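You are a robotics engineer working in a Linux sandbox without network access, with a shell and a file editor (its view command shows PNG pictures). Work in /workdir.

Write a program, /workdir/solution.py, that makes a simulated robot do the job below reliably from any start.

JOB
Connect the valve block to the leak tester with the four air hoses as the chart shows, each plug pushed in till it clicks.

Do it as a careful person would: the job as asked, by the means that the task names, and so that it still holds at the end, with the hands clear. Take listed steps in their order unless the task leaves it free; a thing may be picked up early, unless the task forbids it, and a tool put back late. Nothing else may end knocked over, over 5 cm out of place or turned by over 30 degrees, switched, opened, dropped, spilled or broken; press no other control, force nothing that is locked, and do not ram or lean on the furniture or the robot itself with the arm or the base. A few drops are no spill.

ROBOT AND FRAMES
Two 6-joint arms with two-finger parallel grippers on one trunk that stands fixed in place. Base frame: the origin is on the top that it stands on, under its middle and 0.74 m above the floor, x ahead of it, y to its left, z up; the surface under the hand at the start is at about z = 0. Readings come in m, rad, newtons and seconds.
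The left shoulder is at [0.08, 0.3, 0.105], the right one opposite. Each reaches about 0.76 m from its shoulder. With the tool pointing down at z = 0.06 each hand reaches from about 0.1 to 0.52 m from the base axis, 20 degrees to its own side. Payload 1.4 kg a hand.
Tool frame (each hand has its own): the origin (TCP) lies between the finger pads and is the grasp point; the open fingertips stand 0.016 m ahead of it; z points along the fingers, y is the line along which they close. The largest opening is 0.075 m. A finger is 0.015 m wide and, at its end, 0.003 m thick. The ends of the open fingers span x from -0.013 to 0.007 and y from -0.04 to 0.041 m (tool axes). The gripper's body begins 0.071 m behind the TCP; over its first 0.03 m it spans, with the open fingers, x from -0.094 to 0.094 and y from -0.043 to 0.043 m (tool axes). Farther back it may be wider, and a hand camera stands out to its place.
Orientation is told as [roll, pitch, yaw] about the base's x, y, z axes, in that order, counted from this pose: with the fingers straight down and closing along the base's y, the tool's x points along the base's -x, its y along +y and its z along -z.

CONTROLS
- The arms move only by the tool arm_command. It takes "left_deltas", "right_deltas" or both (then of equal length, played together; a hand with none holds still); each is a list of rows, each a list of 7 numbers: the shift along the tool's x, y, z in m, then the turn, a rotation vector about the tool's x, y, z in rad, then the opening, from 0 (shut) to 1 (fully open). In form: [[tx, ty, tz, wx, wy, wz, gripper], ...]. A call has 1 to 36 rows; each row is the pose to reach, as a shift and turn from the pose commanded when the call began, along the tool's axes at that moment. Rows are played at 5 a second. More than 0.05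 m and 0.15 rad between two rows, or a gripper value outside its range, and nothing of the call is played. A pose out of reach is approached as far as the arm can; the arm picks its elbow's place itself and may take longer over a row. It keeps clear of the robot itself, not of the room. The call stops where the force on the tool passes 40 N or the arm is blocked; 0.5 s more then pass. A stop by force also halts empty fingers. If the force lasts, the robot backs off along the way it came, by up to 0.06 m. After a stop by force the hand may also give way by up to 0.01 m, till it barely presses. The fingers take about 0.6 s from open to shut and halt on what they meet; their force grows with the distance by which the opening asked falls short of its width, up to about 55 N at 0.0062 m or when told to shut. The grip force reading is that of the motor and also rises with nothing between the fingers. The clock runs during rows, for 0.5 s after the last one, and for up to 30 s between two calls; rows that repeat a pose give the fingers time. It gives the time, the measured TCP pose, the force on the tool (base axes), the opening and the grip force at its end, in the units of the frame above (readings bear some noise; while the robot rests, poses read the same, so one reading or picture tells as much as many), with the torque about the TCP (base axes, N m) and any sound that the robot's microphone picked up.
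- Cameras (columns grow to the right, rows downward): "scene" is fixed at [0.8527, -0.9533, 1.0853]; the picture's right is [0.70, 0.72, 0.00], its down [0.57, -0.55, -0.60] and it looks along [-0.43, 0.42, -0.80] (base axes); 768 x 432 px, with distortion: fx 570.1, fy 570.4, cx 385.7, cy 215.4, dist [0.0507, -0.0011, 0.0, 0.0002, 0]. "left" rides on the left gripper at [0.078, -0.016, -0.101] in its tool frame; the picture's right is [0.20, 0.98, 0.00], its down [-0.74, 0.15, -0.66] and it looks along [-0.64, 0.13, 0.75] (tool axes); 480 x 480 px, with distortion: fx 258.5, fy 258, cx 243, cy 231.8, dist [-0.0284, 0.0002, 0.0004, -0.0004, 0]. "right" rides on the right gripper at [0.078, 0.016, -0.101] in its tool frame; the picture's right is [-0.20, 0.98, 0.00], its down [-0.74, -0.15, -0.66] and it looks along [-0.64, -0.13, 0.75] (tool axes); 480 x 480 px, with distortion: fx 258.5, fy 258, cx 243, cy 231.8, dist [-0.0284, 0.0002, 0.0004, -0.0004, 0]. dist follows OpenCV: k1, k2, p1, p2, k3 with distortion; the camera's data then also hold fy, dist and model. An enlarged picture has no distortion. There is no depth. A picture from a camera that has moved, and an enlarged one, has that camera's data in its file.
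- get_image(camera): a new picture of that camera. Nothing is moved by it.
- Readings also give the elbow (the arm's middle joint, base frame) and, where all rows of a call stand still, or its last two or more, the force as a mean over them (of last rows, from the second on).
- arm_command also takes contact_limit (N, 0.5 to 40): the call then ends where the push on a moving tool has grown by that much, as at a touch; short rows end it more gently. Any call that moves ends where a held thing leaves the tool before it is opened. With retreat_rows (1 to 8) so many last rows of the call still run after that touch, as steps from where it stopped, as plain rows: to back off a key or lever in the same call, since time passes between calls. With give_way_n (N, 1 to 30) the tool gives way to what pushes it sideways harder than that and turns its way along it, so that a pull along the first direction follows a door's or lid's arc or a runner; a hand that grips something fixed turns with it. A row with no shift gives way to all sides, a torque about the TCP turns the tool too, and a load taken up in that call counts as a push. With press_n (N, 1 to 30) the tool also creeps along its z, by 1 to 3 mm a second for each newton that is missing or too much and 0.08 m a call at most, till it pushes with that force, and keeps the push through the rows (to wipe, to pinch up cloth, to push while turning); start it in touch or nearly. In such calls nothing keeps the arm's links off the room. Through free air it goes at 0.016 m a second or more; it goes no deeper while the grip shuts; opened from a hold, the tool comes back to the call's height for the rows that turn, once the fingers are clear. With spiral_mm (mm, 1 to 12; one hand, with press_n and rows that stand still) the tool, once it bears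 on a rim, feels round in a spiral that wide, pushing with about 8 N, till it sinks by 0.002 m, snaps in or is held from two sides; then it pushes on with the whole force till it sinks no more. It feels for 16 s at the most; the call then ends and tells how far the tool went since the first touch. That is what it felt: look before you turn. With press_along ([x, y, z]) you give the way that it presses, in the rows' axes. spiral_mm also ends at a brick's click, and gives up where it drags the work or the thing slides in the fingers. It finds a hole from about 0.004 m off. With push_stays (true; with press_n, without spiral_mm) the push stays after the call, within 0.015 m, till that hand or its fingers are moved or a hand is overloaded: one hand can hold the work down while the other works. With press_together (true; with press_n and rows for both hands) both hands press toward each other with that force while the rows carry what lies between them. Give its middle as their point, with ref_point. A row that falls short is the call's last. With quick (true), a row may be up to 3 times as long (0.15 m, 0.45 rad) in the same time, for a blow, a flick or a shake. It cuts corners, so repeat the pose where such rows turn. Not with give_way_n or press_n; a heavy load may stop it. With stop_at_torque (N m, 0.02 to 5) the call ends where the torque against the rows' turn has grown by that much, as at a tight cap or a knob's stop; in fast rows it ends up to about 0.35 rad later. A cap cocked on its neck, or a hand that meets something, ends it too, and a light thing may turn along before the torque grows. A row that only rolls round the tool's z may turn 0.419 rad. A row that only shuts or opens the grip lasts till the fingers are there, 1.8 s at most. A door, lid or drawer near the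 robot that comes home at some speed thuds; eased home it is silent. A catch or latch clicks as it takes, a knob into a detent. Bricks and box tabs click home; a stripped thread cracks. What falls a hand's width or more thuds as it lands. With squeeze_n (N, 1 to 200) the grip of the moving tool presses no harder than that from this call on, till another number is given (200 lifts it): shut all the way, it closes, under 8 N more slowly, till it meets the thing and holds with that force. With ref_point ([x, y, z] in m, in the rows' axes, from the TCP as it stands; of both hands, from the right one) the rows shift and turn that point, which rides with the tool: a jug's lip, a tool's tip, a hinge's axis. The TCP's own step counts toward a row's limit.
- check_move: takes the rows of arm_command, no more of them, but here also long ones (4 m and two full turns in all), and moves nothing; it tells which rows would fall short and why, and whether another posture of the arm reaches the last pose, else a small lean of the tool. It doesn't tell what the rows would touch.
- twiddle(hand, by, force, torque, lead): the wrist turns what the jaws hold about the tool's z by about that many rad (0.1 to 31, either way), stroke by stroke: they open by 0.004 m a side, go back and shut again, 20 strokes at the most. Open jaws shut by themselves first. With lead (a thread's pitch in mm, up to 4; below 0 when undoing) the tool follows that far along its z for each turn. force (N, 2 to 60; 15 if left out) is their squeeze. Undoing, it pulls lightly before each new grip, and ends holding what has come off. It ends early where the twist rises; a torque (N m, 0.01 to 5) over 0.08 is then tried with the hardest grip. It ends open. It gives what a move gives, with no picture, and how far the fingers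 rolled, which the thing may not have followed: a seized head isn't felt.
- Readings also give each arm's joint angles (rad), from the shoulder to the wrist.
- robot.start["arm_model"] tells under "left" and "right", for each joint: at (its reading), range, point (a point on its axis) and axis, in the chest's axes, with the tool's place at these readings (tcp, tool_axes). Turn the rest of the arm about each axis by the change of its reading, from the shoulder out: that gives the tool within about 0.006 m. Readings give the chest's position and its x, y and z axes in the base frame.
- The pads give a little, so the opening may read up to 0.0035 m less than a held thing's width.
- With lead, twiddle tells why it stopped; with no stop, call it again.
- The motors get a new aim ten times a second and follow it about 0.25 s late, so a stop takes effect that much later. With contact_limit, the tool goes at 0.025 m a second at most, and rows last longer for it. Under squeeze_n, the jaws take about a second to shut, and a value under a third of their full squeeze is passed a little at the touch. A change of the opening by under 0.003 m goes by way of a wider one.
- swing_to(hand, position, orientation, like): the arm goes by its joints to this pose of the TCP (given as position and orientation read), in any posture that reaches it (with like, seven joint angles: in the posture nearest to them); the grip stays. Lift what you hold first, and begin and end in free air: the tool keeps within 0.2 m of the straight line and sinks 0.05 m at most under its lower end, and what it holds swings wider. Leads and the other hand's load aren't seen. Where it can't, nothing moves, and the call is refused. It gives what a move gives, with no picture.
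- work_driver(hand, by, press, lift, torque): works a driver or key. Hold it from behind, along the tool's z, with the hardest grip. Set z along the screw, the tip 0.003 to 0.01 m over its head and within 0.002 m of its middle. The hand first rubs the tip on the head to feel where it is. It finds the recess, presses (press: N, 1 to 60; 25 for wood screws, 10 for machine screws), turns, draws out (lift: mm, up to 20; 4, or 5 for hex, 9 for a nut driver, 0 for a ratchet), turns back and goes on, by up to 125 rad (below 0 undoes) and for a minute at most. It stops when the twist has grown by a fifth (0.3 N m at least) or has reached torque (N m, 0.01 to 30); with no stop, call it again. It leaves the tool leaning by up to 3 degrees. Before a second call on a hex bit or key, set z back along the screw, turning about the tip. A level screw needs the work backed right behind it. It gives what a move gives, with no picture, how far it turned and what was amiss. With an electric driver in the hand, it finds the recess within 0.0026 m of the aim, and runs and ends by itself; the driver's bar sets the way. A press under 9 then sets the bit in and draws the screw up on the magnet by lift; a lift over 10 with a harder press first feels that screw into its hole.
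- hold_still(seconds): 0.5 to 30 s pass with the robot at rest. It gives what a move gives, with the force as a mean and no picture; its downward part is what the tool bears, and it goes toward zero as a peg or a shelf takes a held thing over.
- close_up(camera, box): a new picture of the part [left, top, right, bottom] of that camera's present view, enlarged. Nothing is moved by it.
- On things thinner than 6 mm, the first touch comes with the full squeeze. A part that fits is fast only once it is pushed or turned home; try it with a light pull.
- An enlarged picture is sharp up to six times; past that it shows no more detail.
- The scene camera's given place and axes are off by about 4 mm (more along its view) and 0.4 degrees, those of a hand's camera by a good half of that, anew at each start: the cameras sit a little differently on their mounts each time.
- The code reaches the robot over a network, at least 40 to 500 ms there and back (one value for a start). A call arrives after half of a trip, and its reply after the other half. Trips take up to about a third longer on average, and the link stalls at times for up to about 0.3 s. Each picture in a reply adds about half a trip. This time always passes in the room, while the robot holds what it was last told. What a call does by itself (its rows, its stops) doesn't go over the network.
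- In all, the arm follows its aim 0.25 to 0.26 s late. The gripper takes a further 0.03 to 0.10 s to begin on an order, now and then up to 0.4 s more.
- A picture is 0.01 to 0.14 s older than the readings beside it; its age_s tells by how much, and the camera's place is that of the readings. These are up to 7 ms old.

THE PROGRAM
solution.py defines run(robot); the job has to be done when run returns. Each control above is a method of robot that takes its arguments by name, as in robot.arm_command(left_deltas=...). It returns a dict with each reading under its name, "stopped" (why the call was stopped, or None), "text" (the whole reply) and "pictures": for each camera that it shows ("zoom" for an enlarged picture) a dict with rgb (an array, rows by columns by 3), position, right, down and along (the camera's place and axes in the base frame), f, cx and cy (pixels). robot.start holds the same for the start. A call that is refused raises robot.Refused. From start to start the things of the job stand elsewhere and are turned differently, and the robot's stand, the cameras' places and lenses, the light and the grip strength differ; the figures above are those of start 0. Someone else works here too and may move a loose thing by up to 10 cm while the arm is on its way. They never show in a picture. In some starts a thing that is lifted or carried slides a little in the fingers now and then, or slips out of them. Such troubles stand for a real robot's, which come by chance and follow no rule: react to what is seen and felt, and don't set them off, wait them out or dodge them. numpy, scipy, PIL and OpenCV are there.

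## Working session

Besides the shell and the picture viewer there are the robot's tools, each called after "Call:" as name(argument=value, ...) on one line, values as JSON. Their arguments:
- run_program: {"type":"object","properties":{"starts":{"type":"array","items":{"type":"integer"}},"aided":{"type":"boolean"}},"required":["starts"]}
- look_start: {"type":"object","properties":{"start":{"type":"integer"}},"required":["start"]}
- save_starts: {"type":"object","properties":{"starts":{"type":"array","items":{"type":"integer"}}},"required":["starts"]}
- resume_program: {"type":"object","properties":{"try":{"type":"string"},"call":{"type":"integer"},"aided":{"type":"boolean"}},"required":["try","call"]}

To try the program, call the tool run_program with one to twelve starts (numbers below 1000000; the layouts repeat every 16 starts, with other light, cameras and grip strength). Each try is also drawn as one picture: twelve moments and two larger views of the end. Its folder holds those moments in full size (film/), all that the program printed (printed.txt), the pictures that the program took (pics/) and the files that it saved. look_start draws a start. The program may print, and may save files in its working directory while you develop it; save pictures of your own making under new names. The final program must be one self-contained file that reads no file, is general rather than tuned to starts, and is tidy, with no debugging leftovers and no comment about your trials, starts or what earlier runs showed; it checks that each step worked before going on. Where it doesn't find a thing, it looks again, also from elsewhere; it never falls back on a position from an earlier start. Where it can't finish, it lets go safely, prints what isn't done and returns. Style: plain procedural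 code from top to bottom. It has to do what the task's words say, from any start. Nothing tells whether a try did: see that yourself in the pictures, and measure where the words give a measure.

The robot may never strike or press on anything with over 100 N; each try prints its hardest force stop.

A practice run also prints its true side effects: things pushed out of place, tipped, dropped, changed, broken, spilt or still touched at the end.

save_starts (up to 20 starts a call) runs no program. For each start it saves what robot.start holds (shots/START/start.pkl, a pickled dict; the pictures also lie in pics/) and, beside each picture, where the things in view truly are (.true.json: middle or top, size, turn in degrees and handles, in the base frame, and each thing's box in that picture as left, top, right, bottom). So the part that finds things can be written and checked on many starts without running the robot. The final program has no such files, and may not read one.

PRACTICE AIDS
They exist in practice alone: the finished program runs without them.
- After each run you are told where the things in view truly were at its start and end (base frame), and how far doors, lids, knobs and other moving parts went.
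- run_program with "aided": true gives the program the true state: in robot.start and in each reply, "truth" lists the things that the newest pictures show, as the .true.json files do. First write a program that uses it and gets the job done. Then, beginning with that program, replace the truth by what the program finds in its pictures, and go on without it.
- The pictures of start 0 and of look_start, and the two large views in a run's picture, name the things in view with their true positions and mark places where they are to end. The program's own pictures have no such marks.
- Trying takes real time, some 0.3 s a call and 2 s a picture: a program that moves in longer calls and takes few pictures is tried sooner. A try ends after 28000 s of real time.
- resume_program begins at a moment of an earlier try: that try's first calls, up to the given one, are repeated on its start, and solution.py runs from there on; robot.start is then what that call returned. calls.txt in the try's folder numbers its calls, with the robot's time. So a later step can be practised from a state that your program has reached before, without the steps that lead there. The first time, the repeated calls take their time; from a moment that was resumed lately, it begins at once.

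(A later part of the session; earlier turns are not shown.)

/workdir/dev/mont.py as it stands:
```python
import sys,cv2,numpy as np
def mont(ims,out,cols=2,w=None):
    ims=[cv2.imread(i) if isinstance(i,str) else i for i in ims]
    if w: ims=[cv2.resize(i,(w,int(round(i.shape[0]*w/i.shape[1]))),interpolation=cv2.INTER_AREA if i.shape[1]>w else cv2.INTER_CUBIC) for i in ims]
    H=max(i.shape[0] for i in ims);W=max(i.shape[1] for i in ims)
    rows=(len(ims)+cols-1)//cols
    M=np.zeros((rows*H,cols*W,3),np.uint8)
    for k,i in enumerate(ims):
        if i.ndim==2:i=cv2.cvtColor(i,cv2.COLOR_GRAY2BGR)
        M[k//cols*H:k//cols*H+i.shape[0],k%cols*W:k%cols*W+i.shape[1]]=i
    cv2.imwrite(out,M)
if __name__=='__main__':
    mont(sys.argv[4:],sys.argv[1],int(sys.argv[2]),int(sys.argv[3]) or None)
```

```bash
cd /workdir/dev; cat p2_motion.py; cat dbg.py; cat lib.py
```

```text
# ---------------------------------------------------------------- motion

HANDS = ("left", "right")
FULL_OPENING = 0.075
JOINT_STIFFNESS = np.array([80.0, 80.0, 80.0, 10.0, 10.0, 10.0])
JOINT_PLAY = np.array([0.008, 0.024, 0.015, 0.018, 0.016, 0.020])   # how far friction lets each joint trail


def make_bot(robot):
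    """The robot, its newest reading and what each hand was last told."""
    start = robot.start
    poses = {hand: read_pose(start, hand) for hand in HANDS}
    return {"robot": robot, "reading": start, "clicks": 0, "pose": poses, "aim": dict(poses), "boxes": [],
            "arm": {hand: arm_model(start, hand) for hand in HANDS},
            "mount": {hand: relative(poses[hand], camera_pose(start["pictures"][hand])) for hand in HANDS},
            "opening": {hand: FULL_OPENING for hand in HANDS},
            "lag": {hand: np.array([-JOINT_PLAY, JOINT_PLAY]) for hand in HANDS}}


def read_pose(reading, hand):
    R = Rotation.from_euler("xyz", reading[hand + "_orientation"]).as_matrix() @ TOOL_DOWN
    return np.array(reading[hand + "_position"]), R


def call(bot, control, **arguments):
    reply = getattr(bot["robot"], control)(**arguments)
    if "right_position" in reply:
        bot["reading"], bot["pose"] = reply, {hand: read_pose(reply, hand) for hand in HANDS}
    heard = [line for line in reply["text"].splitlines() if line.startswith("heard")]
    bot["clicks"] += any("snap" in line or "click" in line for line in heard)
    return reply


def joints(bot, hand):
    return np.array(bot["reading"][hand + "_joint angles"])[JOINTS]


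def joints_for(bot, hand, pose):
    """Joint angles of a pose near the present one."""
    arm = bot["arm"][hand]
    whole_range = dict(arm, low=arm["low"] - LIMIT_MARGIN, high=arm["high"] + LIMIT_MARGIN)
    return inverse(whole_range, *pose, seed=joints(bot, hand))[0]


def reset_aim(bot, hand):
    """Make the commanded pose known again: the rows of arm_command count from it."""
    bot["aim"][hand] = position, R = bot["pose"][hand]
    try:
        call(bot, "swing_to", hand=hand, position=position.tolist(), like=bot["reading"][hand + "_joint angles"],
             orientation=Rotation.from_matrix(R @ TOOL_DOWN).as_euler("xyz").tolist())
    except bot["robot"].Refused:
        pass


def play(bot, hand, poses, opening=None, **options):
    """Command the poses, one a row. Returns whether all of them were played."""
    if opening is not None:
        bot["opening"][hand] = opening
    grip = float(np.clip(bot["opening"][hand] / FULL_OPENING, 0, 1))
    for first in range(0, len(poses), 36):
        part = poses[first:first + 36]
        origin, axes = bot["aim"][hand]
        rows = [[*(axes.T @ (p - origin)).tolist(), *turn_of(axes.T @ R).tolist(), grip] for p, R in part]
        reply = call(bot, "arm_command", **{hand + "_deltas": rows}, **options)
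        if reply["stopped"] or "out of reach" in reply["text"]:
            reset_aim(bot, hand)
            return False
        bot["aim"][hand] = part[-1]
    return True


def play_joints(bot, hand, route, opening=None, **options):
    """Go through the joint angles, in rows short enough to be accepted."""
    arm = bot["arm"][hand]
    q0, poses = joints_for(bot, hand, bot["aim"][hand]), [bot["aim"][hand]]
    for q1 in route:
        q1 = np.clip(q1, arm["low"] - LIMIT_MARGIN / 2, arm["high"] + LIMIT_MARGIN / 2)
        for count in range(1, 100):
            rows = [forward(arm, q0 + (q1 - q0) * s)[:2] for s in np.arange(1, count + 1) / count]
            if all(np.linalg.norm(a[0] - b[0]) < 0.048 and np.trace(a[1].T @ b[1]) > 1 + 2 * np.cos(0.145)
                   for a, b in zip(poses[-1:] + rows, rows)):
                break
        q0, poses = q1, poses + rows
    return play(bot, hand, poses[1:], opening, **options)


def straight_route(arm, q, waypoints, step=0.04):
    """Joint angles along straight lines from q through the waypoints."""
    route = []
    p0, R0 = forward(arm, q)[:2]
    for p1, R1 in waypoints:
        spin = turn_of(R1 @ R0.T)
        count = int(max(1, np.ceil(np.linalg.norm(p1 - p0) / step), np.ceil(np.linalg.norm(spin) / 0.13)))
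        for s in np.arange(1, count + 1) / count:
            q = inverse(arm, p0 + (p1 - p0) * s, turn(spin * s) @ R0, seed=q)[0]
            route.append(q)
        p0, R0 = p1, R1
    return route


def set_opening(bot, hand, opening):
    play(bot, hand, [bot["aim"][hand]], opening)
    return bot["reading"][hand + "_opening"]


def nudge(bot, hand, position, R, step=0.01, learn=True):
    """Short straight move to a pose as it is read. Each joint is led by as much as it was last seen to trail."""
    arm, lag = bot["arm"][hand], bot["lag"][hand]
    now = joints_for(bot, hand, bot["pose"][hand])
    lead = joints_for(bot, hand, bot["aim"][hand]) - now
    route = straight_route(arm, now, [(position, R)], step)
    change = route[-1] - now
    moving, way = np.abs(change) > 0.0015, (change > 0).astype(int)
    lead = np.where(moving, lag[way, range(6)], lead)
    done = play_joints(bot, hand, [q + lead for q in route + route[-1:]])
    if done and learn:
        trail = joints_for(bot, hand, bot["aim"][hand]) - joints_for(bot, hand, bot["pose"][hand])
        usual = (2 * way - 1) * JOINT_PLAY
        lag[way[moving], np.flatnonzero(moving)] = np.clip(trail, usual - JOINT_PLAY, usual + JOINT_PLAY)[moving]
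    return done


def lean(bot, hand, q, point, force):
    """Joint angles to command so that the soft arm, resting at q, pushes with that force at that point."""
    _, _, points, axes = forward(bot["arm"][hand], q)
    return q + np.cross(axes, point - points) @ force / JOINT_STIFFNESS


import builtins, pickle, time
LOG=open('log.txt','w')
def log(*a): builtins.print(*a,file=LOG,flush=True)
def mm(v): return (np.asarray(v)*1000).round(1).tolist()
def deg(R): return np.degrees(turn_of(R)).round(1).tolist()
NSNAP=[0]; TRUTH={}; NCALL=[0]
_call=call
def call(bot,control,**a):
    t=time.time(); r=_call(bot,control,**a); NCALL[0]+=1
    if r.get('truth'): TRUTH['now']=r['truth']
    extra=[l[:230] for l in r['text'].split('\n') if not l.startswith(('left_','right_','chest','clock','right joints','left joints'))]
    if control in('get_image','close_up'):
        p=next(iter(r['pictures'].values())); NSNAP[0]+=1; name='%03d_%s%s'%(NSNAP[0],a['camera'][0],'z' if 'box' in a else '')
        q=dict(p); q.pop('rgb')
        pickle.dump(dict(pic=q,read={k:v for k,v in bot['reading'].items() if k not in('pictures','arm_model','truth')},truth=r.get('truth')),open(name+'.pkl','wb'))
        cv2.imwrite(name+'.png',p['rgb'][:,:,::-1]); log('  #%d pic'%NCALL[0],name,[e for e in extra if 'click' in e or 'thud' in e] or '')
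    else:
        h=a.get('hand') or ('left' if 'left_deltas' in a else 'right')
        log('  #%d t=%.1f (%.0fs) %s %s n=%d'%(NCALL[0],r['clock'],time.time()-t,control[:5],h[0],len(a.get(h+'_deltas',[]))),mm(r[h+'_position']),'F',r[h+'_force'],'op',r[h+'_opening'],extra or '')
    return r
_nudge=nudge
def nudge(bot,hand,position,R,*a,**k):
    q0=joints(bot,hand); ok=_nudge(bot,hand,position,R,*a,**k); p,A=bot['pose'][hand]
    log('     nudge miss',mm(p-position),deg(A@R.T),'dq',((joints(bot,hand)-q0)*1000).round().astype(int).tolist(),'trail',((joints_for(bot,hand,bot['aim'][hand])-joints_for(bot,hand,(p,A)))*1000).round().astype(int).tolist())
    return ok
def true_plugs(colour): return [t for t in TRUTH.get('now',[]) if t['name']==colour+' hose plug']
import os,pickle,glob,json,sys,time
D='/workdir/dev/'
for _f in ('p1_geom','p2_motion','p0_labels','p3_vision','p4_scene','p5_job'):
    if os.path.exists(D+_f+'.py'): exec(compile(open(D+_f+'.py').read(),_f,'exec'))
from mont import mont
def load(f):
    f=os.path.splitext(f)[0]; d=pickle.load(open(f+'.pkl','rb'))
    if 'rgb' not in d['pic']: d['pic']['rgb']=cv2.imread(f+'.png')[:,:,::-1].copy()
    return d
def tool_of(d,h='right'): return read_pose(d['read'],h)
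def dots(im,uv,c=(0,0,255),r=1):
    for u in np.reshape(uv,(-1,2)):
        if np.all(np.abs(u)<5000): cv2.circle(im,tuple(np.round(u*16).astype(int).tolist()),int(r*16),c,-1,cv2.LINE_AA,4)
def bgr(p): return p['rgb'][:,:,::-1].copy()
def fake_zoom(pic,box):
    w,h=pic['rgb'].shape[1::-1]; s=min(w/(box[2]-box[0]),h/(box[3]-box[1]),6); c=np.array([box[0]+box[2],box[1]+box[3]])/2
    z={k:pic[k] for k in('position','right','down','along')}; z['f']=pic['f']*s; z['cx']=w/2-(c[0]-pic['cx'])*s; z['cy']=h/2-(c[1]-pic['cy'])*s
    u,v=np.meshgrid(np.arange(w),np.arange(h)); rays=np.stack([(u-z['cx'])/z['f'],(v-z['cy'])/z['f'],0*u+1.],-1)@camera_axes(pic).T+pic['position']
    return z,rays
def replay(full,zooms):
    def look(bot,camera,box=None):
        if box is None: return full
        z,rays=fake_zoom(full,box); z['rgb']=sample(full['rgb'],project(full,rays))
        for p in sorted(zooms,key=lambda p:p['f']):
            uv=project(p,rays); m=in_view(p,uv); z['rgb'][m]=sample(p['rgb'],uv)[m]
        return z
    globals()['look']=look
```

```bash
cd /workdir/dev; cat p3_vision.py; cat p4_scene.py; cut -c1-200 p0_labels.py | head -40
```

```text
# ---------------------------------------------------------------- pictures

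def look(bot, camera, box=None):
    if box is None:
        reply = call(bot, "get_image", camera=camera)
    else:
        reply = call(bot, "close_up", camera=camera, box=[float(edge) for edge in box])
    pic = next(iter(reply["pictures"].values()))
    if camera in HANDS:
        bot["pose"][camera] = chained(camera_pose(pic), bot["mount"][camera])
        return pic
    return dict(pic, position=pic["position"] + bot["scene shift"])


def zoom_on(bot, camera, pic, points):
    """An enlarged picture of that part of pic which shows the points."""
    pixels, size = project(pic, points), np.array(pic["rgb"].shape[1::-1])
    span = np.clip(np.ptp(pixels, axis=0), size / 6, size)
    low = np.clip((pixels.min(0) + pixels.max(0) - span) / 2, 0, size - span)
    return look(bot, camera, [*low, *(low + span)])


def box_corners(low, high):
    return np.array(list(itertools.product(*zip(low, high))))


def project(pic, points):
    local = (np.asarray(points, float) - pic["position"]) @ camera_axes(pic)
    xy = local[..., :2] / np.maximum(local[..., 2:], 1e-4)
    if "dist" in pic:
        k1, k2, p1, p2 = pic["dist"][:4]
        x, y = xy[..., 0], xy[..., 1]
        r2 = np.minimum(x * x + y * y, 4)
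        radial = 1 + k1 * r2 + k2 * r2 * r2
        xy = np.stack([x * radial + 2 * p1 * x * y + p2 * (r2 + 2 * x * x),
                       y * radial + p1 * (r2 + 2 * y * y) + 2 * p2 * x * y], -1)
    return xy * [pic["f"], pic.get("fy", pic["f"])] + [pic["cx"], pic["cy"]]


def at_height(pic, pixels, height):
    """Where the rays through the pixels meet a level plane."""
    xy = (np.asarray(pixels, float) - [pic["cx"], pic["cy"]]) / [pic["f"], pic.get("fy", pic["f"])]
    if "dist" in pic:
        xy = xy / (1 + pic["dist"][0] * np.sum(xy * xy, -1, keepdims=True))
    rays = np.concatenate([xy, np.ones_like(xy[..., :1])], -1) @ camera_axes(pic).T
    return pic["position"] + rays * (height - pic["position"][2]) / np.minimum(rays[..., 2:], -1e-3)


def sample(image, pixels):
    pixels = np.asarray(pixels, np.float32)
    return cv2.remap(image, pixels[..., 0], pixels[..., 1], cv2.INTER_LINEAR, borderMode=cv2.BORDER_REPLICATE)


def in_view(pic, pixels, margin=2):
    height, width = pic["rgb"].shape[:2]
    return np.all((pixels > margin) & (pixels < np.array([width, height]) - 1 - margin), axis=-1)


def edge_samples(segments, step):
    """Points and tangents along line segments."""
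    points, tangents = [], []
    for a, b in segments:
        count = max(1, int(np.linalg.norm(b - a) / step))
        points += [a + (b - a) * (k + 0.5) / count for k in range(count)]
        tangents += [unit(b - a)] * count
    return np.array(points), np.array(tangents)


def edge_normals(pic, points, tangents):
    pixels = project(pic, points)
    along = project(pic, points + 1e-4 * tangents) - pixels
    along /= np.linalg.norm(along, axis=-1, keepdims=True)
    return pixels, np.stack([-along[..., 1], along[..., 0]], -1)


def fit_edges(pic, image, edges, pose, reaches, firmness):
    """Move a pose till its model edges lie on the picture's. Returns the pose and the share of edges that do.

    In a grey image the edges must be brighter to their right; in a colour image any step counts.
    firmness holds the turns about the pose's own axes near where they began.
    """
    origin, axes = pose
    for reach in reaches:
        points = placed((origin, axes), edges[0])
        pixels, normals = edge_normals(pic, points, edges[1] @ axes.T)
        seen = in_view(pic, pixels, reach + 2)
        if seen.sum() < 30:
            return pose, 0.0
        points, pixels, normals = points[seen], pixels[seen], normals[seen]
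        offsets = np.arange(-reach - 1, reach + 1.1, 0.5)
        profile = sample(image, pixels[:, None] + offsets[None, :, None] * normals[:, None])
        slope, offsets = profile[:, 2:] - profile[:, :-2], offsets[1:-1]
        slope = slope if slope.ndim == 2 else np.linalg.norm(slope, axis=-1)
        best = np.argmax(slope * (1 - 0.3 * (offsets / reach) ** 2), axis=1)
        peak = slope[np.arange(len(best)), best]
        crest = np.maximum(slope - 0.6 * peak[:, None], 0) * (np.abs(offsets - offsets[best, None]) <= 2)
        found = crest @ offsets / (crest.sum(1) + 1e-9)
        clear = (peak > 0.35 * np.median(peak)) & (np.abs(offsets[best]) < reach)
        middle = points.mean(0)
        moves = [np.broadcast_to(axis, points.shape) for axis in np.eye(3)]
        moves += [np.cross(axis, points - middle) for axis in axes.T]
        J = np.array([np.sum((project(pic, points + 1e-5 * move) - pixels) * normals, 1) / 1e-5 for move in moves]
                     + [np.ones(len(points))]).T      # the last unknown: by how much blur shifts all edges
        prior = np.diag([1e3, 1e3, 1e3, *firmness, 1 if image.ndim == 2 else 1e6])
        turned = np.r_[0, 0, 0, turn_of(pose[1].T @ axes), 0]
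        weight = clear * 1.0
        for _ in range(5):
            step = np.linalg.solve((J.T * weight) @ J + prior, (J.T * weight) @ found - prior @ turned)
            miss = found - J @ step
            weight = clear / (1 + (miss / (0.2 * reach)) ** 2)
        spin = turn(axes @ step[3:6])
        origin, axes = middle + step[:3] + spin @ (origin - middle), spin @ axes
    return (origin, axes), np.mean(clear & (np.abs(miss) < 0.35 * reaches[-1]))


# ---------------------------------------------------------------- the labels on the units

LABEL_HEIGHT = 0.037   # of the strip on top of a unit, over its ports


def label_outlines(name, shift=0.0):
    """Outlines of the strip and its print, in the unit's frame: from the middle of its ports, x out of its face."""
    return [np.c_[np.reshape(outline, (-1, 2)) * 1e-5 + [0, shift], np.full(len(outline) // 2, LABEL_HEIGHT)]
            for outline in LABELS[name]]


def outline_edges(outlines, step):
    return edge_samples([pair for outline in outlines for pair in zip(outline, np.roll(outline, -1, 0))], step)


def draw_outlines(outlines, cell, x_range, y_range):
    """A strip as it reads, in cells of that size: rows along the unit's x, columns along its y."""
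    corner = np.array([y_range[0], x_range[0]])
    size = np.round(np.array([x_range[1] - x_range[0], y_range[1] - y_range[0]]) / cell).astype(int)
    fine = np.zeros(size * 4, np.uint8)
    cv2.fillPoly(fine, [np.round(((outline[:, 1::-1] - corner) * 4 / cell - 0.5) * 16).astype(np.int32)
                        for outline in outlines], 255, shift=4)
    return cv2.resize(fine, None, fx=0.25, fy=0.25, interpolation=cv2.INTER_AREA).astype(np.float32)


def search_label(pic, outlines, pose, y_range, cell, spread, yaws, rises):
    """Rough poses near pose, best first, at which that stretch of the label matches the picture."""
    grey = pic["rgb"].astype(np.float32).mean(2)
    x_range = (-0.023 - 6 * cell, -0.005 + 6 * cell)
    template = cv2.GaussianBlur(draw_outlines(outlines, cell, x_range, y_range), (0, 0), 1.5)
    y, x = np.meshgrid(np.arange(y_range[0] - spread, y_range[1] + spread, cell) + cell / 2,
                       np.arange(x_range[0] - spread, x_range[1] + spread, cell) + cell / 2)
    grid = np.stack([x, y, np.full_like(x, LABEL_HEIGHT)], -1)
    pivot = np.array([np.mean(x_range), np.mean(y_range), LABEL_HEIGHT])
    matches = []
    for rise, yaw in itertools.product(rises, yaws):
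        axes = pose[1] @ turn(UP * yaw)
        origin = placed(pose, pivot) - axes @ pivot + UP * rise
        view = cv2.GaussianBlur(sample(grey, project(pic, placed((origin, axes), grid))), (0, 0), 1.5)
        scores = cv2.matchTemplate(view, template, cv2.TM_CCOEFF_NORMED)
        for _ in range(2):
            _, score, _, (column, row) = cv2.minMaxLoc(scores)
            matches.append((score, (origin + axes @ [row * cell - spread, column * cell - spread, 0], axes)))
            cv2.circle(scores, (column, row), int(0.015 / cell), -1, -1)
    return [match[1] for match in sorted(matches, key=lambda match: -match[0])]


def fit_label(pic, outlines, pose):
    sharp = cv2.GaussianBlur(pic["rgb"].astype(np.float32).mean(2), (0, 0), 0.7)
    return fit_edges(pic, sharp, outline_edges(outlines, 0.0006), pose, (8, 6, 4, 3, 2, 2), (20, 20, 20))


def find_label(pic, name, pose):
    """Pose of a unit as a hand camera's data make it appear, or None; pose is where it is expected."""
    outlines = label_outlines(name)
    found, share = fit_label(pic, outlines, pose)
    if share < 0.8:
        centre = np.clip((pose[1].T @ (pic["position"] - pose[0]))[1] - 0.015, -0.07, 0.07)
        stretch = (max(-0.1, centre - 0.06), min(0.1, centre + 0.06))
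        guesses = search_label(pic, outlines, pose, stretch, 0.0005, 0.04,
                               np.arange(-0.15, 0.16, 0.05), np.arange(-0.018, 0.02, 0.006))
        found, share = max((fit_label(pic, outlines, guess) for guess in guesses[:3]), key=lambda fit: fit[1])
    return found if share > 0.65 else None


# ---------------------------------------------------------------- plugs

PLUG_FLATS = 0.01475    # across its eight-sided body, between the middles of the bevels
PLUG_BODY = 0.0256
PLUG_TIP = 0.015
TIP_RADIUS = 0.0031


def plug_corners():
    """Corners of the body's front face. A plug's frame lies in that face, x along the tip, z down."""
    angles = np.pi / 8 + np.arange(8) * np.pi / 4
    return PLUG_FLATS / 2 / np.cos(np.pi / 8) * np.stack([0 * angles, np.sin(angles), -np.cos(angles)], -1)


def plug_edges(eye):
    """The edges of a gripped plug that show from eye, given in the plug's frame."""
    corners, side = plug_corners(), unit(np.cross(eye, AHEAD))
    facing = [unit(corners[k - 1] + corners[k]) @ unit(eye - corners[k]) > 0.1 for k in range(8)]
    segments = [(s * side * TIP_RADIUS + AHEAD * 0.002, s * side * TIP_RADIUS + AHEAD * 0.011) for s in (-1, 1)]
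    for k in range(8):
        a, b = 0.9 * corners[k - 1] + 0.1 * corners[k], 0.1 * corners[k - 1] + 0.9 * corners[k]
        if (a + b) @ eye > 0 or abs((a + b) @ side) / 2 > TIP_RADIUS + 0.001:
            segments.append((a, b))
        if facing[k]:
            segments.append((a - AHEAD * PLUG_BODY, b - AHEAD * PLUG_BODY))
        sides_seen = int(facing[k]) + int(facing[(k + 1) % 8])
        if sides_seen:
            segments.append((corners[k] - AHEAD * 0.001, corners[k] - AHEAD * (0.012 if sides_seen == 2 else 0.005)))
    return edge_samples(segments, 0.0008)


def find_held_plug(pic, tool, pitch):
    """Pose of the gripped plug in the tool's frame, and the share of its edges seen; pitch is the expected one."""
    edges = plug_edges(tool[1].T @ (pic["position"] - tool[0]) - [0.015, 0, 0.008])
    image = np.sqrt(pic["rgb"].astype(np.float32) + 4)
    soft, sharp = cv2.GaussianBlur(image, (0, 0), 2.5), cv2.GaussianBlur(image, (0, 0), 1.2)
    places = placed(tool, np.mgrid[0.0:0.026:7e-4, -0.003:0.0031:1e-3, 0.001:0.0181:7e-4].reshape(3, -1).T)
    guesses = []
    for tilt in pitch + np.arange(-0.3, 0.31, 0.1):
        axes = tool[1] @ turn([0, tilt, 0])
        points = places[:, None] + edges[0][::2] @ axes.T
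        pixels, normals = project(pic, points), edge_normals(pic, points[len(points) // 2], edges[1][::2] @ axes.T)[1]
        steps = np.linalg.norm(sample(soft, pixels + 2 * normals) - sample(soft, pixels - 2 * normals), axis=-1)
        score = np.minimum(steps, 1.5).mean(1)
        guesses.append((score.max(), (places[score.argmax()], axes)))
    guesses.sort(key=lambda guess: -guess[0])
    fits = [fit_edges(pic, sharp, edges, pose, (8, 6, 4, 4), (1e3, 300, 1e4)) for _, pose in guesses[:3]]
    pose, share = max(fits, key=lambda fit: fit[1])
    return relative(pose, tool), share


COLOURS = {"red": (2, 0.6), "yellow": (46, 0.6), "green": (138, 0.42), "blue": (220, 0.53)}   # hue, saturation
PLUG_HEIGHT = 0.0075    # of its axis, as it lies on the bench


def colour_maps(pic):
    """For each hose colour, how much of it each pixel shows (0 to 1)."""
    rgb = cv2.GaussianBlur(pic["rgb"].astype(np.float32), (0, 0), 0.6)
    some = rgb[::4, ::4].reshape(-1, 3)
    greys = some[(np.ptp(some, axis=1) < 0.3 * some.max(1)) & (some.max(1) > 35)]
    if len(greys):
        white = np.median(greys, axis=0)
        rgb *= white.mean() / white
    chroma = (rgb @ np.array([1, -0.5 + 0.866j, -0.5 - 0.866j])) / (rgb.max(2) + 12)
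    maps = {}
    for colour, (hue, saturation) in COLOURS.items():
        turned = chroma * np.exp(-1j * np.radians(hue)) / saturation
        off_hue = np.maximum(np.abs(turned.imag) - 0.15 * turned.real, 0)
        maps[colour] = np.clip(1.15 * (turned.real - 2 * off_hue) - 0.1, 0, 1).astype(np.float32)
    return maps


def pixels_per_metre(pic, points):
    return pic["f"] / np.maximum((points - pic["position"]) @ pic["along"], 0.02)


def plug_outlines(pic, centre, heading):
    """Outlines in the picture of the body and of the first bit of hose, for a plug whose body lies at centre."""
    ahead, side = level(heading), level(heading + np.pi / 2)
    angles = np.linspace(0, 2 * np.pi, 12, endpoint=False)[:, None]
    ring = side * np.cos(angles) + UP * np.sin(angles)
    body = [centre + ahead * s * PLUG_BODY / 2 + ring * 0.0079 for s in (-1, 1)]
    hose = [centre - ahead * 0.023 + ring * 0.003, centre - ahead * 0.04 + ring * 0.003 - UP * 0.002]
    return [project(pic, np.vstack(part)) for part in (body, hose)]


def match_plug(pic, image, centre, headings, fineness):
    """The best match (score, centre, heading) of a lying plug within a centimetre of centre."""
    middle, zoom = project(pic, centre), fineness / pixels_per_metre(pic, centre)
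    half, slack = int(0.04 * fineness), int(0.011 * fineness)
    offsets = np.arange(-half - slack, half + slack + 1) / zoom
    patch = sample(image, middle + np.stack(np.meshgrid(offsets, offsets), -1))
    best = (-1, centre, headings[0])
    for heading in headings:
        template = np.zeros((2 * half + 1, 2 * half + 1), np.uint8)
        body, hose = [cv2.convexHull(np.round(((outline - middle) * zoom + half) * 16).astype(np.int32))
                      for outline in plug_outlines(pic, centre, heading)]
        cv2.fillConvexPoly(template, hose, 180, shift=4)
        cv2.fillConvexPoly(template, body, 255, shift=4)
        template = cv2.GaussianBlur(template.astype(np.float32), (0, 0), 0.0005 * fineness)
        _, score, _, place = cv2.minMaxLoc(cv2.matchTemplate(patch, template, cv2.TM_CCOEFF_NORMED))
        if score > best[0]:
            best = (score, at_height(pic, middle + (np.array(place) - slack) / zoom, centre[2]), heading)
    return best


def find_plugs(pic, image, places):
    """The plugs that lie at any of the places, best first: (score, centre of the body, heading of the tip)."""
    pixels = project(pic, places)
    seen = in_view(pic, pixels) & ((places - pic["position"]) @ pic["along"] > 0.03)
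    places, pixels = places[seen], pixels[seen]
    if not len(places):
        return []
    circle = np.array([level(angle)[:2] for angle in np.arange(8) * np.pi / 4])
    rings = pixels[:, None] + circle * 0.005 * pixels_per_metre(pic, places)[:, None, None]
    parts = [sample(image, rings[k:k + 30000]) for k in range(0, len(rings), 30000)]
    thick = np.sort(np.vstack(parts), axis=1)[:, 1:4].mean(1)
    plugs = []
    for _ in range(8):
        best = np.argmax(thick)
        if thick[best] < 0.45:
            break
        plug = match_plug(pic, image, places[best], np.radians(np.arange(0, 360, 15)), 1000)
        plug = match_plug(pic, image, plug[1], plug[2] + np.radians(np.arange(-16, 17, 2)), 2500)
        if plug[0] > 0.55 and all(np.linalg.norm(plug[1] - other[1]) > 0.013 for other in plugs):
            plugs.append(plug)
        thick[np.linalg.norm(pixels - pixels[best], axis=1) < 0.016 * pixels_per_metre(pic, places[best])] = 0
    return sorted(plugs, key=lambda plug: -plug[0])


def bench_grid(low, high, height=PLUG_HEIGHT, step=0.003):
    x, y = np.meshgrid(np.arange(low[0], high[0], step), np.arange(low[1], high[1], step))
    return np.stack([x.ravel(), y.ravel(), np.full(x.size, height)], -1)


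# ---------------------------------------------------------------- the units and the chart

BENCH = (-0.25, -1.05), (0.7, 0.6)
CHART_HEIGHT = 0.115    # of the middle of its coloured bars
CHART_LEAN = 0.52
CHART_ROWS = 0.0463 * np.array([-1.5, -0.5, 0.5, 1.5])
BAR_SIZE = (0.179, 0.027)
CHART_CELLS = {"valve": (-0.143, 0.023), "tester": (0.142, 0.029)}      # place across the chart, height of the print


def find_row(bot, camera):
    """Pose of the middle of the row of ports, as this camera's data make it appear, or None."""
    outlines = [outline for name, place in UNIT_PLACES.items() for outline in label_outlines(name, place)]
    pic = look(bot, camera)
    centre = (np.array([0.35, -0.2, PORT_HEIGHT]), np.eye(3))
    best = (None, 0.6)
    tried = []
    for guess in search_label(pic, outlines, centre, (-0.23, 0.23), 0.002, 0.4, np.arange(-0.6, 0.61, 0.04), [0]):
        if len(tried) == 4 or best[1] > 0.8:
            break
        if all(np.linalg.norm(guess[0] - place) > 0.04 for place in tried):
            tried.append(guess[0])
            zoom = zoom_on(bot, camera, pic, placed(guess, box_corners((-0.06, -0.24, 0.037), (0.03, 0.24, 0.037))))
            closer = search_label(zoom, outlines, guess, (-0.215, 0.215), 0.0006, 0.04,
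                                  np.arange(-0.045, 0.046, 0.015), np.arange(-0.018, 0.02, 0.009))
            best = max([best] + [fit_label(zoom, outlines, pose) for pose in closer[:3]], key=lambda fit: fit[1])
    return best[0]


def levelled(pic, row):
    """The shift of the camera that brings the apparent row to its true height, and the row's pose after it."""
    ray = unit(row[0] - pic["position"])
    doubt = np.eye(3) + 2 * np.outer(ray, ray)      # distances along the view are the less certain
    shift = doubt[2] / doubt[2, 2] * (PORT_HEIGHT - row[0][2])
    return shift, (row[0] + shift, turns(UP, heading_of(row[1][:, 1]) - np.pi / 2))


def chart_axes(heading):
    """Across the chart, down it and into it, for a chart that faces that way."""
    across = level(heading + np.pi / 2)
    down = level(heading) * np.sin(CHART_LEAN) - UP * np.cos(CHART_LEAN)
    return np.array([across, down, np.cross(across, down)]).T


def search_chart(pic):
    """The pose at which the picture best shows four bars of the hoses' colours."""
    colours = np.dstack(list(colour_maps(pic).values()))
    places = bench_grid(*BENCH, CHART_HEIGHT, 0.008)
    pixels = project(pic, places)
    near = cv2.dilate(colours, np.ones((3, 3)), iterations=int(0.05 * np.median(pixels_per_metre(pic, places))) + 8)
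    parts = [sample(near, pixels[None, k:k + 30000])[0] for k in range(0, len(pixels), 30000)]
    places = places[in_view(pic, pixels) & (np.vstack(parts).min(1) > 0.4)][:30000]
    spots = np.array([[across, down + off, 0] for down in CHART_ROWS for across, off in
                      ((-0.08, 0.008), (-0.05, -0.008), (0.05, 0.008), (0.08, -0.008), (-0.1, 0), (0.1, 0))])
    best = (1.2, None)
    for heading in np.radians(np.arange(0, 360, 8)) if len(places) else []:
        axes = chart_axes(heading)
        shown = sample(colours, project(pic, places[:, None] + spots @ axes.T)).reshape(-1, 4, 6, 4)
        bars = shown[:, :, :4].mean(2) - shown[:, :, 4:].mean(2)
        score = np.minimum(bars.max(1).sum(1), bars.max(2).sum(1)) * ((places - pic["position"]) @ axes[:, 2] > 0)
        if score.max() > best[0]:
            best = (score.max(), (places[score.argmax()], axes))
    return best[1]


def match_print(pic, chart, name, row):
    """How well each port name of a unit matches the print in that row of the chart."""
    across, height = CHART_CELLS[name]
    cell, scores = 0.0008, []
    u, v = np.meshgrid(np.arange(-0.047, 0.047, cell) + across, np.arange(-0.018, 0.018, cell) + row)
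    pixels = project(pic, placed(chart, np.stack([u, v, 0 * u], -1)))
    view = sample(pic["rgb"].astype(np.float32).mean(2), pixels)
    view[~in_view(pic, pixels)] = np.percentile(view, 75)
    strip, *letters = label_outlines(name)
    for place in PORT_PLACES:
        word = [outline for outline in letters if abs(outline[:, 1].mean() - place) < PORT_STEP / 2]
        low, high = np.vstack(word).min(0), np.vstack(word).max(0)
        size = cell * (high[0] - low[0]) / height
        half = 0.004 if name == "valve" else 0.008
        image = draw_outlines([strip + [0.004, 0.01, 0] * np.sign(strip - strip.mean(0))] + word, size,
                              (low[0] - size, high[0] + size), (low[1] - half, high[1] + half))
        widths = [min(view.shape[1], int(image.shape[1] * stretch)) for stretch in (0.85, 0.92, 1, 1.08)]
        templates = [cv2.GaussianBlur(cv2.resize(image, (width, len(image))), (0, 0), 0.8) for width in widths]
        scores.append(max(cv2.matchTemplate(view, template, cv2.TM_CCOEFF_NORMED).max() for template in templates))
    return scores


def best_order(scores):
    """For each row its column, no column twice; None if another order fits nearly as well."""
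    totals = sorted((sum(row[k] for row, k in zip(scores, order)), order)
                    for order in itertools.permutations(range(4)))
    return totals[-1][1] if totals[-1][0] > 2.2 and totals[-1][0] - totals[-2][0] > 0.15 else None


def read_chart(bot, camera):
    """The chart's pose and, for each colour, its port on each unit; either may be None."""
    pic = look(bot, camera)
    chart = search_chart(pic)
    if chart is None:
        return None, None
    zoom = zoom_on(bot, camera, pic, placed(chart, box_corners((-0.21, -0.11, 0), (0.21, 0.11, 0))))
    colours = np.dstack(list(colour_maps(zoom).values()))
    bar = np.array([[-1, -1], [1, -1], [1, 1], [-1, 1]]) * BAR_SIZE / 2
    edges = outline_edges([np.c_[bar + [0, row], np.zeros(4)] for row in CHART_ROWS], 0.002)
    fitted, share = fit_edges(zoom, colours.max(2), edges, chart, (14, 10, 6, 4, 4), (20, 20, 20))
    if share < 0.5:
        return chart, None
    spots = [[[across, row, 0] for across in (-0.07, -0.05, 0.05, 0.07)] for row in CHART_ROWS]
    orders = [best_order(sample(colours, project(zoom, placed(fitted, spots))).mean(1))]
    orders += [best_order([match_print(zoom, fitted, name, row) for row in CHART_ROWS]) for name in PORTS]
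    if None in orders:
        return chart, None
    return chart, {list(COLOURS)[colour]: {"valve": valve, "tester": tester} for colour, valve, tester in zip(*orders)}


# Outlines of the label strips on top of the units, as x, y pairs in hundredths of a millimetre.
LABELS = {
    "valve": [
        [-2296, 9200, -496, 9200, -496, -9200, -2296, -9200],
        [-2024, -7328, -774, -7338, -755, -7323, -750, -7167, -779, -7128, -1679, -7103, -1807, -7088, -1989, -7088,
         -2019, -7079, -2043, -7093, -2053, -7113, -2053, -7299],
        [-2028, 7358, -1846, 7362, -1817, 7387, -1812, 7480, -1802, 7504, -1783, 7519, -769, 7529, -750, 7544, -740,
         7597, -745, 7749, -769, 7769, -1797, 7778, -1812, 7803, -1812, 7901, -1837, 7935, -2038, 7935, -2058, 7901,
         -2058, 7387],
        [-2024, 6442, -1310, 6462, -769, 6462, -750, 6482, -750, 6658, -769, 6682, -1065, 6677, -2033, 6697, -2053,
         6682, -2058, 6472],
        [-2033, 5836, -1930, 5836, -1886, 5845, -1674, 5845, -1640, 5860, -774, 5865, -755, 5885, -750, 5987, -755,
         6340, -774, 6354, -917, 6354, -932, 6345, -937, 6139, -951, 6095, -986, 6075, -1532, 6075, -1620, 6085, -1856,
         6080, -2033, 6090, -2058, 6061, -2053, 5855],
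        [-2033, 3531, -1837, 3545, -794, 3555, -774, 3570, -765, 3604, -765, 3736, -784, 3771, -1251, 3771, -1281,
         3800, -1301, 3986, -1325, 4035, -1409, 4103, -1468, 4128, -1571, 4138, -1832, 4133, -1930, 4103, -2009, 4040,
         -2038, 3986, -2058, 3898, -2058, 3570],
        [-1817, 3864, -1783, 3903, -1743, 3917, -1645, 3922, -1576, 3912, -1522, 3873, -1507, 3844, -1507, 3800, -1542,
         3771, -1802, 3771, -1827, 3795],
        [-2033, 2415, -779, 2435, -760, 2469, -765, 2616, -794, 2640, -1369, 2635, -1483, 2650, -1497, 2669, -1419,
         2704, -1296, 2718, -1040, 2777, -789, 2811, -765, 2846, -765, 2997, -774, 3022, -824, 3041, -1084, 3071,
         -1345, 3129, -1463, 3144, -1512, 3169, -1483, 3188, -1404, 3203, -789, 3208, -765, 3242, -769, 3394, -784,
         3408, -1851, 3408, -2033, 3418, -2058, 3389, -2058, 3076, -2048, 3036, -2028, 3017, -1522, 2963, -1438, 2939,
         -1399, 2904, -1438, 2885, -1542, 2865, -1940, 2826, -2038, 2806, -2058, 2772, -2058, 2444, -2048, 2425],
        [-2024, 1099, -1797, 1108, -779, 1108, -760, 1138, -760, 1593, -779, 1656, -760, 1696, -765, 1877, -789, 1896,
         -956, 1911, -976, 1945, -976, 2043, -946, 2082, -794, 2097, -769, 2116, -769, 2307, -794, 2322, -1178, 2278,
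         -1433, 2263, -2038, 2205, -2058, 2180, -2058, 1803, -2028, 1769, -883, 1671, -828, 1661, -809, 1647, -863,
         1627, -937, 1627, -956, 1608, -961, 1407, -976, 1363, -996, 1348, -2033, 1353, -2058, 1324, -2058, 1133,
         -2048, 1113],
        [-1650, 1999, -1566, 2024, -1217, 2063, -1187, 2058, -1168, 2028, -1168, 1960, -1192, 1926, -1571, 1955, -1635,
         1970, -1655, 1984],
        [-2033, -1549, -1837, -1549, -1817, -1524, -1812, -1431, -1787, -1392, -765, -1397, -740, -1358, -745, -1167,
         -774, -1143, -1763, -1138, -1797, -1128, -1807, -1113, -1817, -1006, -1832, -981, -2038, -976, -2058, -1011,
         -2058, -1515],
        [-2024, -2273, -765, -2278, -740, -2229, -740, -2077, -760, -2038, -1079, -2033, -1192, -2014, -1197, -1999,
         -1138, -1970, -765, -1896, -740, -1862, -745, -1666, -769, -1642, -2033, -1622, -2058, -1661, -2058, -1852,
         -2043, -1877, -1787, -1882, -1640, -1906, -1640, -1916, -1714, -1945, -1886, -1965, -2028, -1994, -2058,
         -2043, -2053, -2244],
        [-2033, -2899, -774, -2914, -740, -2875, -745, -2410, -769, -2381, -966, -2386, -981, -2410, -986, -2611,
         -1010, -2650, -1055, -2655, -1256, -2650, -1276, -2640, -1296, -2586, -1301, -2420, -1335, -2395, -1512,
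```

```bash
cd /workdir/dev; cat e7.py; cat t20.py; cat ../runs/011_start*/log.txt | cut -c1-220 | head -150
```

```text
def move(bot,h,way,opening=None,step=0.04):
    return play_joints(bot,h,straight_route(bot['arm'][h],joints_for(bot,h,bot['aim'][h]),way,step),opening)
def run(robot):
    bot=make_bot(robot); h='right'; reset_aim(bot,h)
    T=[t for t in robot.start['truth'] if t['name']=='blue hose plug']; c=np.array(min(T,key=lambda t:t['centre'][1])['centre'])
    G=tool_axes(np.radians(-90),np.radians(3)); g=c+[-0.002,0.011,0.009]
    move(bot,h,[(np.array([0.32,-0.58,0.13]),tool_axes(np.pi+.3,0)),(g+[0,0,0.05],G)],0.03)
    nudge(bot,h,g+[0,0,0.012],G); look(bot,h)
    nudge(bot,h,g-[0,0,0.006],G,0.005,False); look(bot,h)
    set_opening(bot,h,0)
    G=tool_axes(np.pi,np.radians(3)); unit_pose=(np.array([0.315,-0.415,0.0445]),np.eye(3)); py=-1.5*0.046
    port=placed(unit_pose,[0,py,0]); p,R=measured(bot,h)
    move(bot,h,[(p+[0,0,0.05],R),(port+[0.08,0,0.025],G),(port+[0.06,0,0.012],G)])
    pic=look(bot,h,[200,150,300,250]); held,share=find_held_plug(pic,measured(bot,h),-0.05); log('held',mm(held[0]),deg(held[1]),share)
    def state():
        nonlocal unit_pose
        f=find_label(look(bot,h),'valve',unit_pose)
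        if f is None: log('no label')
        else: unit_pose=f
        plug=relative(chained(measured(bot,h),held),(placed(unit_pose,[0,py,0]),unit_pose[1]))
        log('face',mm(plug[0]),'tip',mm(placed(plug,AHEAD*PLUG_TIP)),'axis',np.degrees(plug[1][:,0]).round(1),'unit',mm(unit_pose[0]),deg(unit_pose[1]),[(t['centre'],t['tilt']) for t in true_plugs('blue') if t['centre'][1]<-0.3])
    def goal(face):
        p,R=measured(bot,h); B=unit_pose[1]@TOOL_DOWN; A=B@held[1].T
        return placed(unit_pose,[face,py,0])-A@held[0],A
    for gap in (0.012,0.006,0.004,0.003):
        state(); nudge(bot,h,*goal(PLUG_TIP+gap))
    state()
    for face in (0.012,0.006,0.001):
        nudge(bot,h,*goal(face),0.004,False); state()
    for F in (4,8,12,16,20):
        if bot['clicks']: break
        p,R=goal(0.001); q=joints_for(bot,h,(p,R)); lead=np.sign(q-joints(bot,h))*JOINT_PLAY*0
        play_joints(bot,h,[lean(bot,h,q,placed(unit_pose,[0,py,0]),unit_pose[1]@[-F,0,0])]*2); log('F',F); state()
    q=joints(bot,h); play_joints(bot,h,[q]*2); state()
    play_joints(bot,h,[lean(bot,h,q,placed(unit_pose,[0,py,0]),unit_pose[1]@[6,0,0])]*2); log('pull'); state()
    play_joints(bot,h,[q]*2); state()
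    set_opening(bot,h,0.026); look(bot,h,[200,150,300,250]); p,R=measured(bot,h)
    move(bot,h,[(p+[0.015,0,0.04],R),(np.array([0.42,-0.25,0.09]),R)])
    s=robot.start['pictures']['scene']; u,v=project(s,port); look(bot,'scene',[u-64,v-36,u+64,v+36]); log(true_plugs('blue'))
from lib import *
for i,h in((0,'left'),(5,'right')):
    s=pickle.load(open(f'../shots/{i}/start.pkl','rb')); arm=arm_model(s,h)
    q=np.random.uniform([-1,-.5,.6,-.3,.8,-2],[1,1.4,2,1.5,2.4,2],(1000,6)); p,R,_,_=forward(arm,q); q2=inverse(arm,p,R); print(np.percentile(np.abs(q2-q),99,axis=0).round(5),forward(arm,np.array(s[h+'_joint angles'])[JOINTS])[0]-s[h+'_position'])
def moved(p,x):
    q=dict(p);q['position']=p['position']+x[:3];R=turn(x[3:])
    for k in('right','down','along'):q[k]=R@p[k]
    return q
cal=pickle.load(open('cal.pkl','rb')); ims=[]
for r,f in(('21','002'),('21','003'),('22','003'),('25','003')):
    r='../runs/010_start'+r; d=load(r+'/%s_sz'%f); p=moved(d['pic'],cal[r]); im=(np.sqrt(bgr(p)/255)*255).astype(np.uint8)
    for n,B in UNIT_BOXES.items():
        for lo,hi in B:
            C=box_corners(np.maximum(lo,[-1,-1,-.045]),hi); u=project(p,C+[0.315,-0.3+UNIT_PLACES[n],0.045]).round().astype(int)
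            for a in range(8):
                for b in(1,2,4):
                    if not a&b: cv2.line(im,tuple(u[a].tolist()),tuple(u[a|b].tolist()),(0,0,255),1,cv2.LINE_AA)
    if f=='002':
        c,rad=arm_spheres(arm,np.array(d['read']['right_joint angles'])[JOINTS],0.075)
        for cc,rr in zip(c,rad): cv2.circle(im,tuple(project(p,cc).astype(int).tolist()),int(rr*pixels_per_metre(p,cc)),(0,255,0),1,cv2.LINE_AA)
    ims.append(im)
mont(ims,'../view/a.png',2)
  #1 t=0.8 (1s) swing r n=0 [187.1, -630.9, 116.7] F [1.0, -0.3, 0.3] op 0.0749 
  #2 t=4.3 (2s) arm_c r n=14 [419.2, -515.9, 64.0] F [2.3, -1.5, 0.4] op 0.0298 
  #3 t=5.9 (2s) arm_c r n=5 [422.9, -517.0, 28.5] F [-1.0, 0.4, 1.7] op 0.0298 
     nudge miss [0.9, 0.0, -0.5] [0.1, 0.0, 0.5] dq [5, 16, 126, -162, 16, -45] trail [8, 22, 17, -18, 17, -12]
  #4 pic 001_r 
  #5 t=7.7 (2s) arm_c r n=5 [422.3, -517.6, 15.6] F [0.3, 1.3, 5.8] op 0.0298 
     nudge miss [0.3, -0.6, 4.6] [-0.5, 0.4, -0.0] dq [4, 17, 26, -42, 12, 10] trail [5, 22, 33, -38, 7, 17]
  #6 pic 002_r 
  #7 t=8.9 (3s) arm_c r n=1 [417.1, -517.0, 15.5] F [1.0, 0.3, 7.5] op 0.0141 
  #8 t=12.8 (11s) arm_c r n=16 [369.5, -482.0, 45.6] F [3.4, -2.2, 0.3] op 0.0141 
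  #9 pic 003_rz 
held [10.6, -1.2, 13.8] [-0.9, -4.5, -0.6] 0.6610169491525424
  #10 pic 004_r 
face [43.9, 1.6, -10.1] tip [28.9, 2.0, -10.3] axis [-57.3   1.8  -0.6] unit [309.6, -418.7, 44.5] [-0.5, 2.4, 3.8] [([0.37, -0.484, 0.039], 90)]
  #11 t=16.2 (3s) arm_c r n=3 [354.1, -482.4, 53.5] F [2.7, -1.1, -0.6] op 0.0141 
     nudge miss [0.9, 1.2, -2.8] [0.3, 0.3, 0.3] dq [5, -73, 88, -23, 48, -28] trail [5, -33, 18, -16, 20, -10]
  #12 pic 005_r 
face [26.8, -0.9, -3.1] tip [11.8, -0.9, -2.8] axis [-57.3   0.2   1.2] unit [310.2, -416.8, 44.6] [-0.3, 1.4, 4.3] [([0.349, -0.484, 0.043], 92)]
  #13 t=17.5 (3s) arm_c r n=2 [348.0, -480.9, 57.4] F [3.2, -0.9, 0.3] op 0.0141 
     nudge miss [-0.1, 0.9, 0.4] [0.5, -0.3, -0.3] dq [-10, -49, 50, -24, -16, -9] trail [-5, -30, 17, -17, -5, -12]
  #14 pic 006_r 
face [21.7, 1.7, 1.1] tip [6.7, 1.7, 1.0] axis [-57.3  -0.1  -0.5] unit [310.0, -417.3, 44.0] [-0.2, 1.5, 3.9] [([0.344, -0.481, 0.047], 91)]
  #15 t=18.8 (3s) arm_c r n=2 [344.6, -482.6, 55.0] F [4.1, 0.0, -0.1] op 0.0141 
     nudge miss [-0.9, 0.1, -1.3] [-0.1, 0.1, 0.2] dq [-3, -5, 19, -12, 10, -7] trail [-6, -28, 8, -11, 17, -9]
  #16 pic 007_r 
face [18.7, 0.5, -1.6] tip [3.7, 0.4, -1.6] axis [-57.3  -0.2  -0.1] unit [309.4, -417.7, 44.2] [-0.4, 1.7, 3.9] [([0.341, -0.483, 0.045], 91)]
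  #17 t=20.1 (2s) arm_c r n=2 [341.9, -481.7, 56.2] F [0.5, 0.2, -1.9] op 0.0141 
     nudge miss [-2.1, 1.4, -0.4] [0.2, 0.5, 0.0] dq [0, 0, -1, 12, 2, 5] trail [-7, -28, -19, 12, 17, 19]
  #18 pic 008_r 
face [16.7, 0.7, -0.6] tip [1.7, 0.6, -0.5] axis [-57.3  -0.2   0.3] unit [308.7, -416.8, 44.7] [-0.3, 1.9, 3.7] [([0.339, -0.482, 0.045], 91)]
  #19 t=21.5 (2s) arm_c r n=3 [341.0, -483.8, 56.0] F [3.6, -1.1, 0.2] op 0.0141 
     nudge miss [3.8, -1.1, -1.0] [-0.2, -0.3, 0.2] dq [-7, -9, 12, -12, 2, -7] trail [-10, -38, 21, -8, 16, -11]
  #20 pic 009_r 
face [15.5, -0.8, -0.5] tip [0.5, -0.8, -0.5] axis [-57.3  -0.1  -0.1] unit [308.9, -417.5, 44.1] [-0.4, 1.8, 3.8] [([0.338, -0.484, 0.046], 91)]
  #21 t=23.1 (3s) arm_c r n=4 [338.8, -483.8, 55.8] F [4.9, -0.3, -0.9] op 0.0141 
     nudge miss [7.3, -0.1, -1.0] [-0.5, -1.3, 0.1] dq [-4, -28, 38, -33, -4, -5] trail [-14, -30, 14, 10, 20, -17]
  #22 pic 010_r 
face [14.2, -1.1, -1.0] tip [-0.8, -1.1, -1.4] axis [-57.3  -0.1  -1.5] unit [308.4, -417.1, 44.2] [-0.4, 2.0, 3.8] [([0.336, -0.484, 0.045], 90)]
  #23 t=25.0 (2s) arm_c r n=5 [337.0, -483.4, 56.1] F [6.7, 0.1, -0.4] op 0.0141 
     nudge miss [11.0, 0.3, -0.9] [-0.7, -1.9, 0.4] dq [-2, -16, 21, -13, -1, -3] trail [-20, -31, 18, 41, 23, -18]
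  #24 pic 011_r 
face [13.2, -1.1, -0.8] tip [-1.8, -1.1, -1.4] axis [-57.3  -0.4  -2.1] unit [307.7, -416.8, 44.3] [-0.3, 2.2, 3.8] [([0.335, -0.484, 0.045], 89)]
  #25 t=26.2 (2s) arm_c r n=2 [335.3, -483.3, 55.8] F [4.0, 0.7, -3.5] op 0.0141 
F 4
  #26 pic 012_r 
face [12.2, -1.7, -0.9] tip [-2.8, -1.7, -1.4] axis [-57.3  -0.2  -2. ] unit [306.9, -415.9, 44.3] [-0.1, 2.4, 3.7] [([0.334, -0.484, 0.045], 89)]
  #27 t=27.4 (2s) arm_c r n=2 [330.7, -482.8, 55.5] F [7.5, -0.1, -2.0] op 0.0141 
F 8
  #28 pic 013_r 
face [8.1, -1.4, -1.2] tip [-6.8, -1.4, -1.6] axis [-57.3   0.   -1.4] unit [306.3, -415.2, 44.6] [0.0, 2.6, 3.7] [([0.331, -0.484, 0.045], 90)]
  #29 t=28.6 (2s) arm_c r n=2 [328.7, -482.6, 55.4] F [11.3, -0.2, -1.8] op 0.0141 
F 12
  #30 pic 014_r 
face [7.2, -1.3, -1.3] tip [-7.8, -1.3, -1.6] axis [-57.3   0.2  -1.2] unit [305.2, -415.0, 44.7] [0.1, 2.8, 3.6] [([0.329, -0.484, 0.045], 90)]
  #31 t=29.9 (2s) arm_c r n=2 [323.9, -482.8, 55.3] F [15.3, 1.9, -1.5] op 0.0141 ['heard: snap']
F 16
  #32 pic 015_r 
face [2.7, -1.4, -1.4] tip [-12.3, -1.3, -1.5] axis [-57.3   0.4  -0.4] unit [304.7, -414.6, 44.8] [0.2, 2.9, 3.6] [([0.325, -0.484, 0.045], 91)]
  #33 t=31.1 (1s) arm_c r n=2 [323.4, -483.1, 55.3] F [17.9, 2.7, 2.7] op 0.0141 
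F 20
  #34 pic 016_r 
face [2.7, -1.5, -1.4] tip [-12.3, -1.4, -1.5] axis [-57.3   0.3  -0.3] unit [304.3, -414.9, 44.8] [0.1, 2.9, 3.5] [([0.325, -0.484, 0.045], 91)]
  #35 t=32.7 (2s) arm_c r n=4 [327.4, -483.8, 55.2] F [0.5, -0.4, 0.8] op 0.014 
  #36 pic 017_r 
face [2.8, -1.7, -1.1] tip [-12.2, -1.6, -1.2] axis [-57.3   0.4  -0.4] unit [308.0, -415.5, 43.8] [-0.1, 2.1, 3.8] [([0.325, -0.484, 0.045], 91)]
  #37 t=34.1 (1s) arm_c r n=3 [331.0, -482.5, 54.3] F [-5.0, 1.1, 1.4] op 0.014 
pull
  #38 pic 018_r 
face [2.6, -1.1, -1.2] tip [-12.4, -1.0, -1.3] axis [-57.3   0.4  -0.4] unit [311.6, -415.0, 42.8] [-0.2, 1.4, 4.1] [([0.325, -0.484, 0.045], 91)]
  #39 t=35.5 (2s) arm_c r n=3 [327.6, -483.7, 55.1] F [4.2, -0.1, 2.6] op 0.014 
  #40 pic 019_r 
face [2.9, -1.3, -1.3] tip [-12.1, -1.2, -1.4] axis [-57.3   0.5  -0.4] unit [308.2, -415.8, 43.9] [-0.2, 2.0, 3.7] [([0.325, -0.484, 0.045], 91)]
  #41 t=36.7 (2s) arm_c r n=1 [327.5, -483.7, 55.1] F [1.1, -1.2, 0.4] op 0.026 
  #42 pic 020_rz 
  #43 t=39.3 (2s) arm_c r n=9 [420.3, -251.5, 89.9] F [-4.7, -0.7, -2.8] op 0.026 
  #44 pic 021_sz 
[{'name': 'blue hose plug', 'centre': [0.325, -0.484, 0.045], 'size': [0.015, 0.015, 0.048], 'yaw': -126.0, 'tilt': 91, 'foot_top_z': [0.037, 0.053]}, {'name': 'blue hose plug', 'centre': [0.464, 0.042, 0.008], 'size': [
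```

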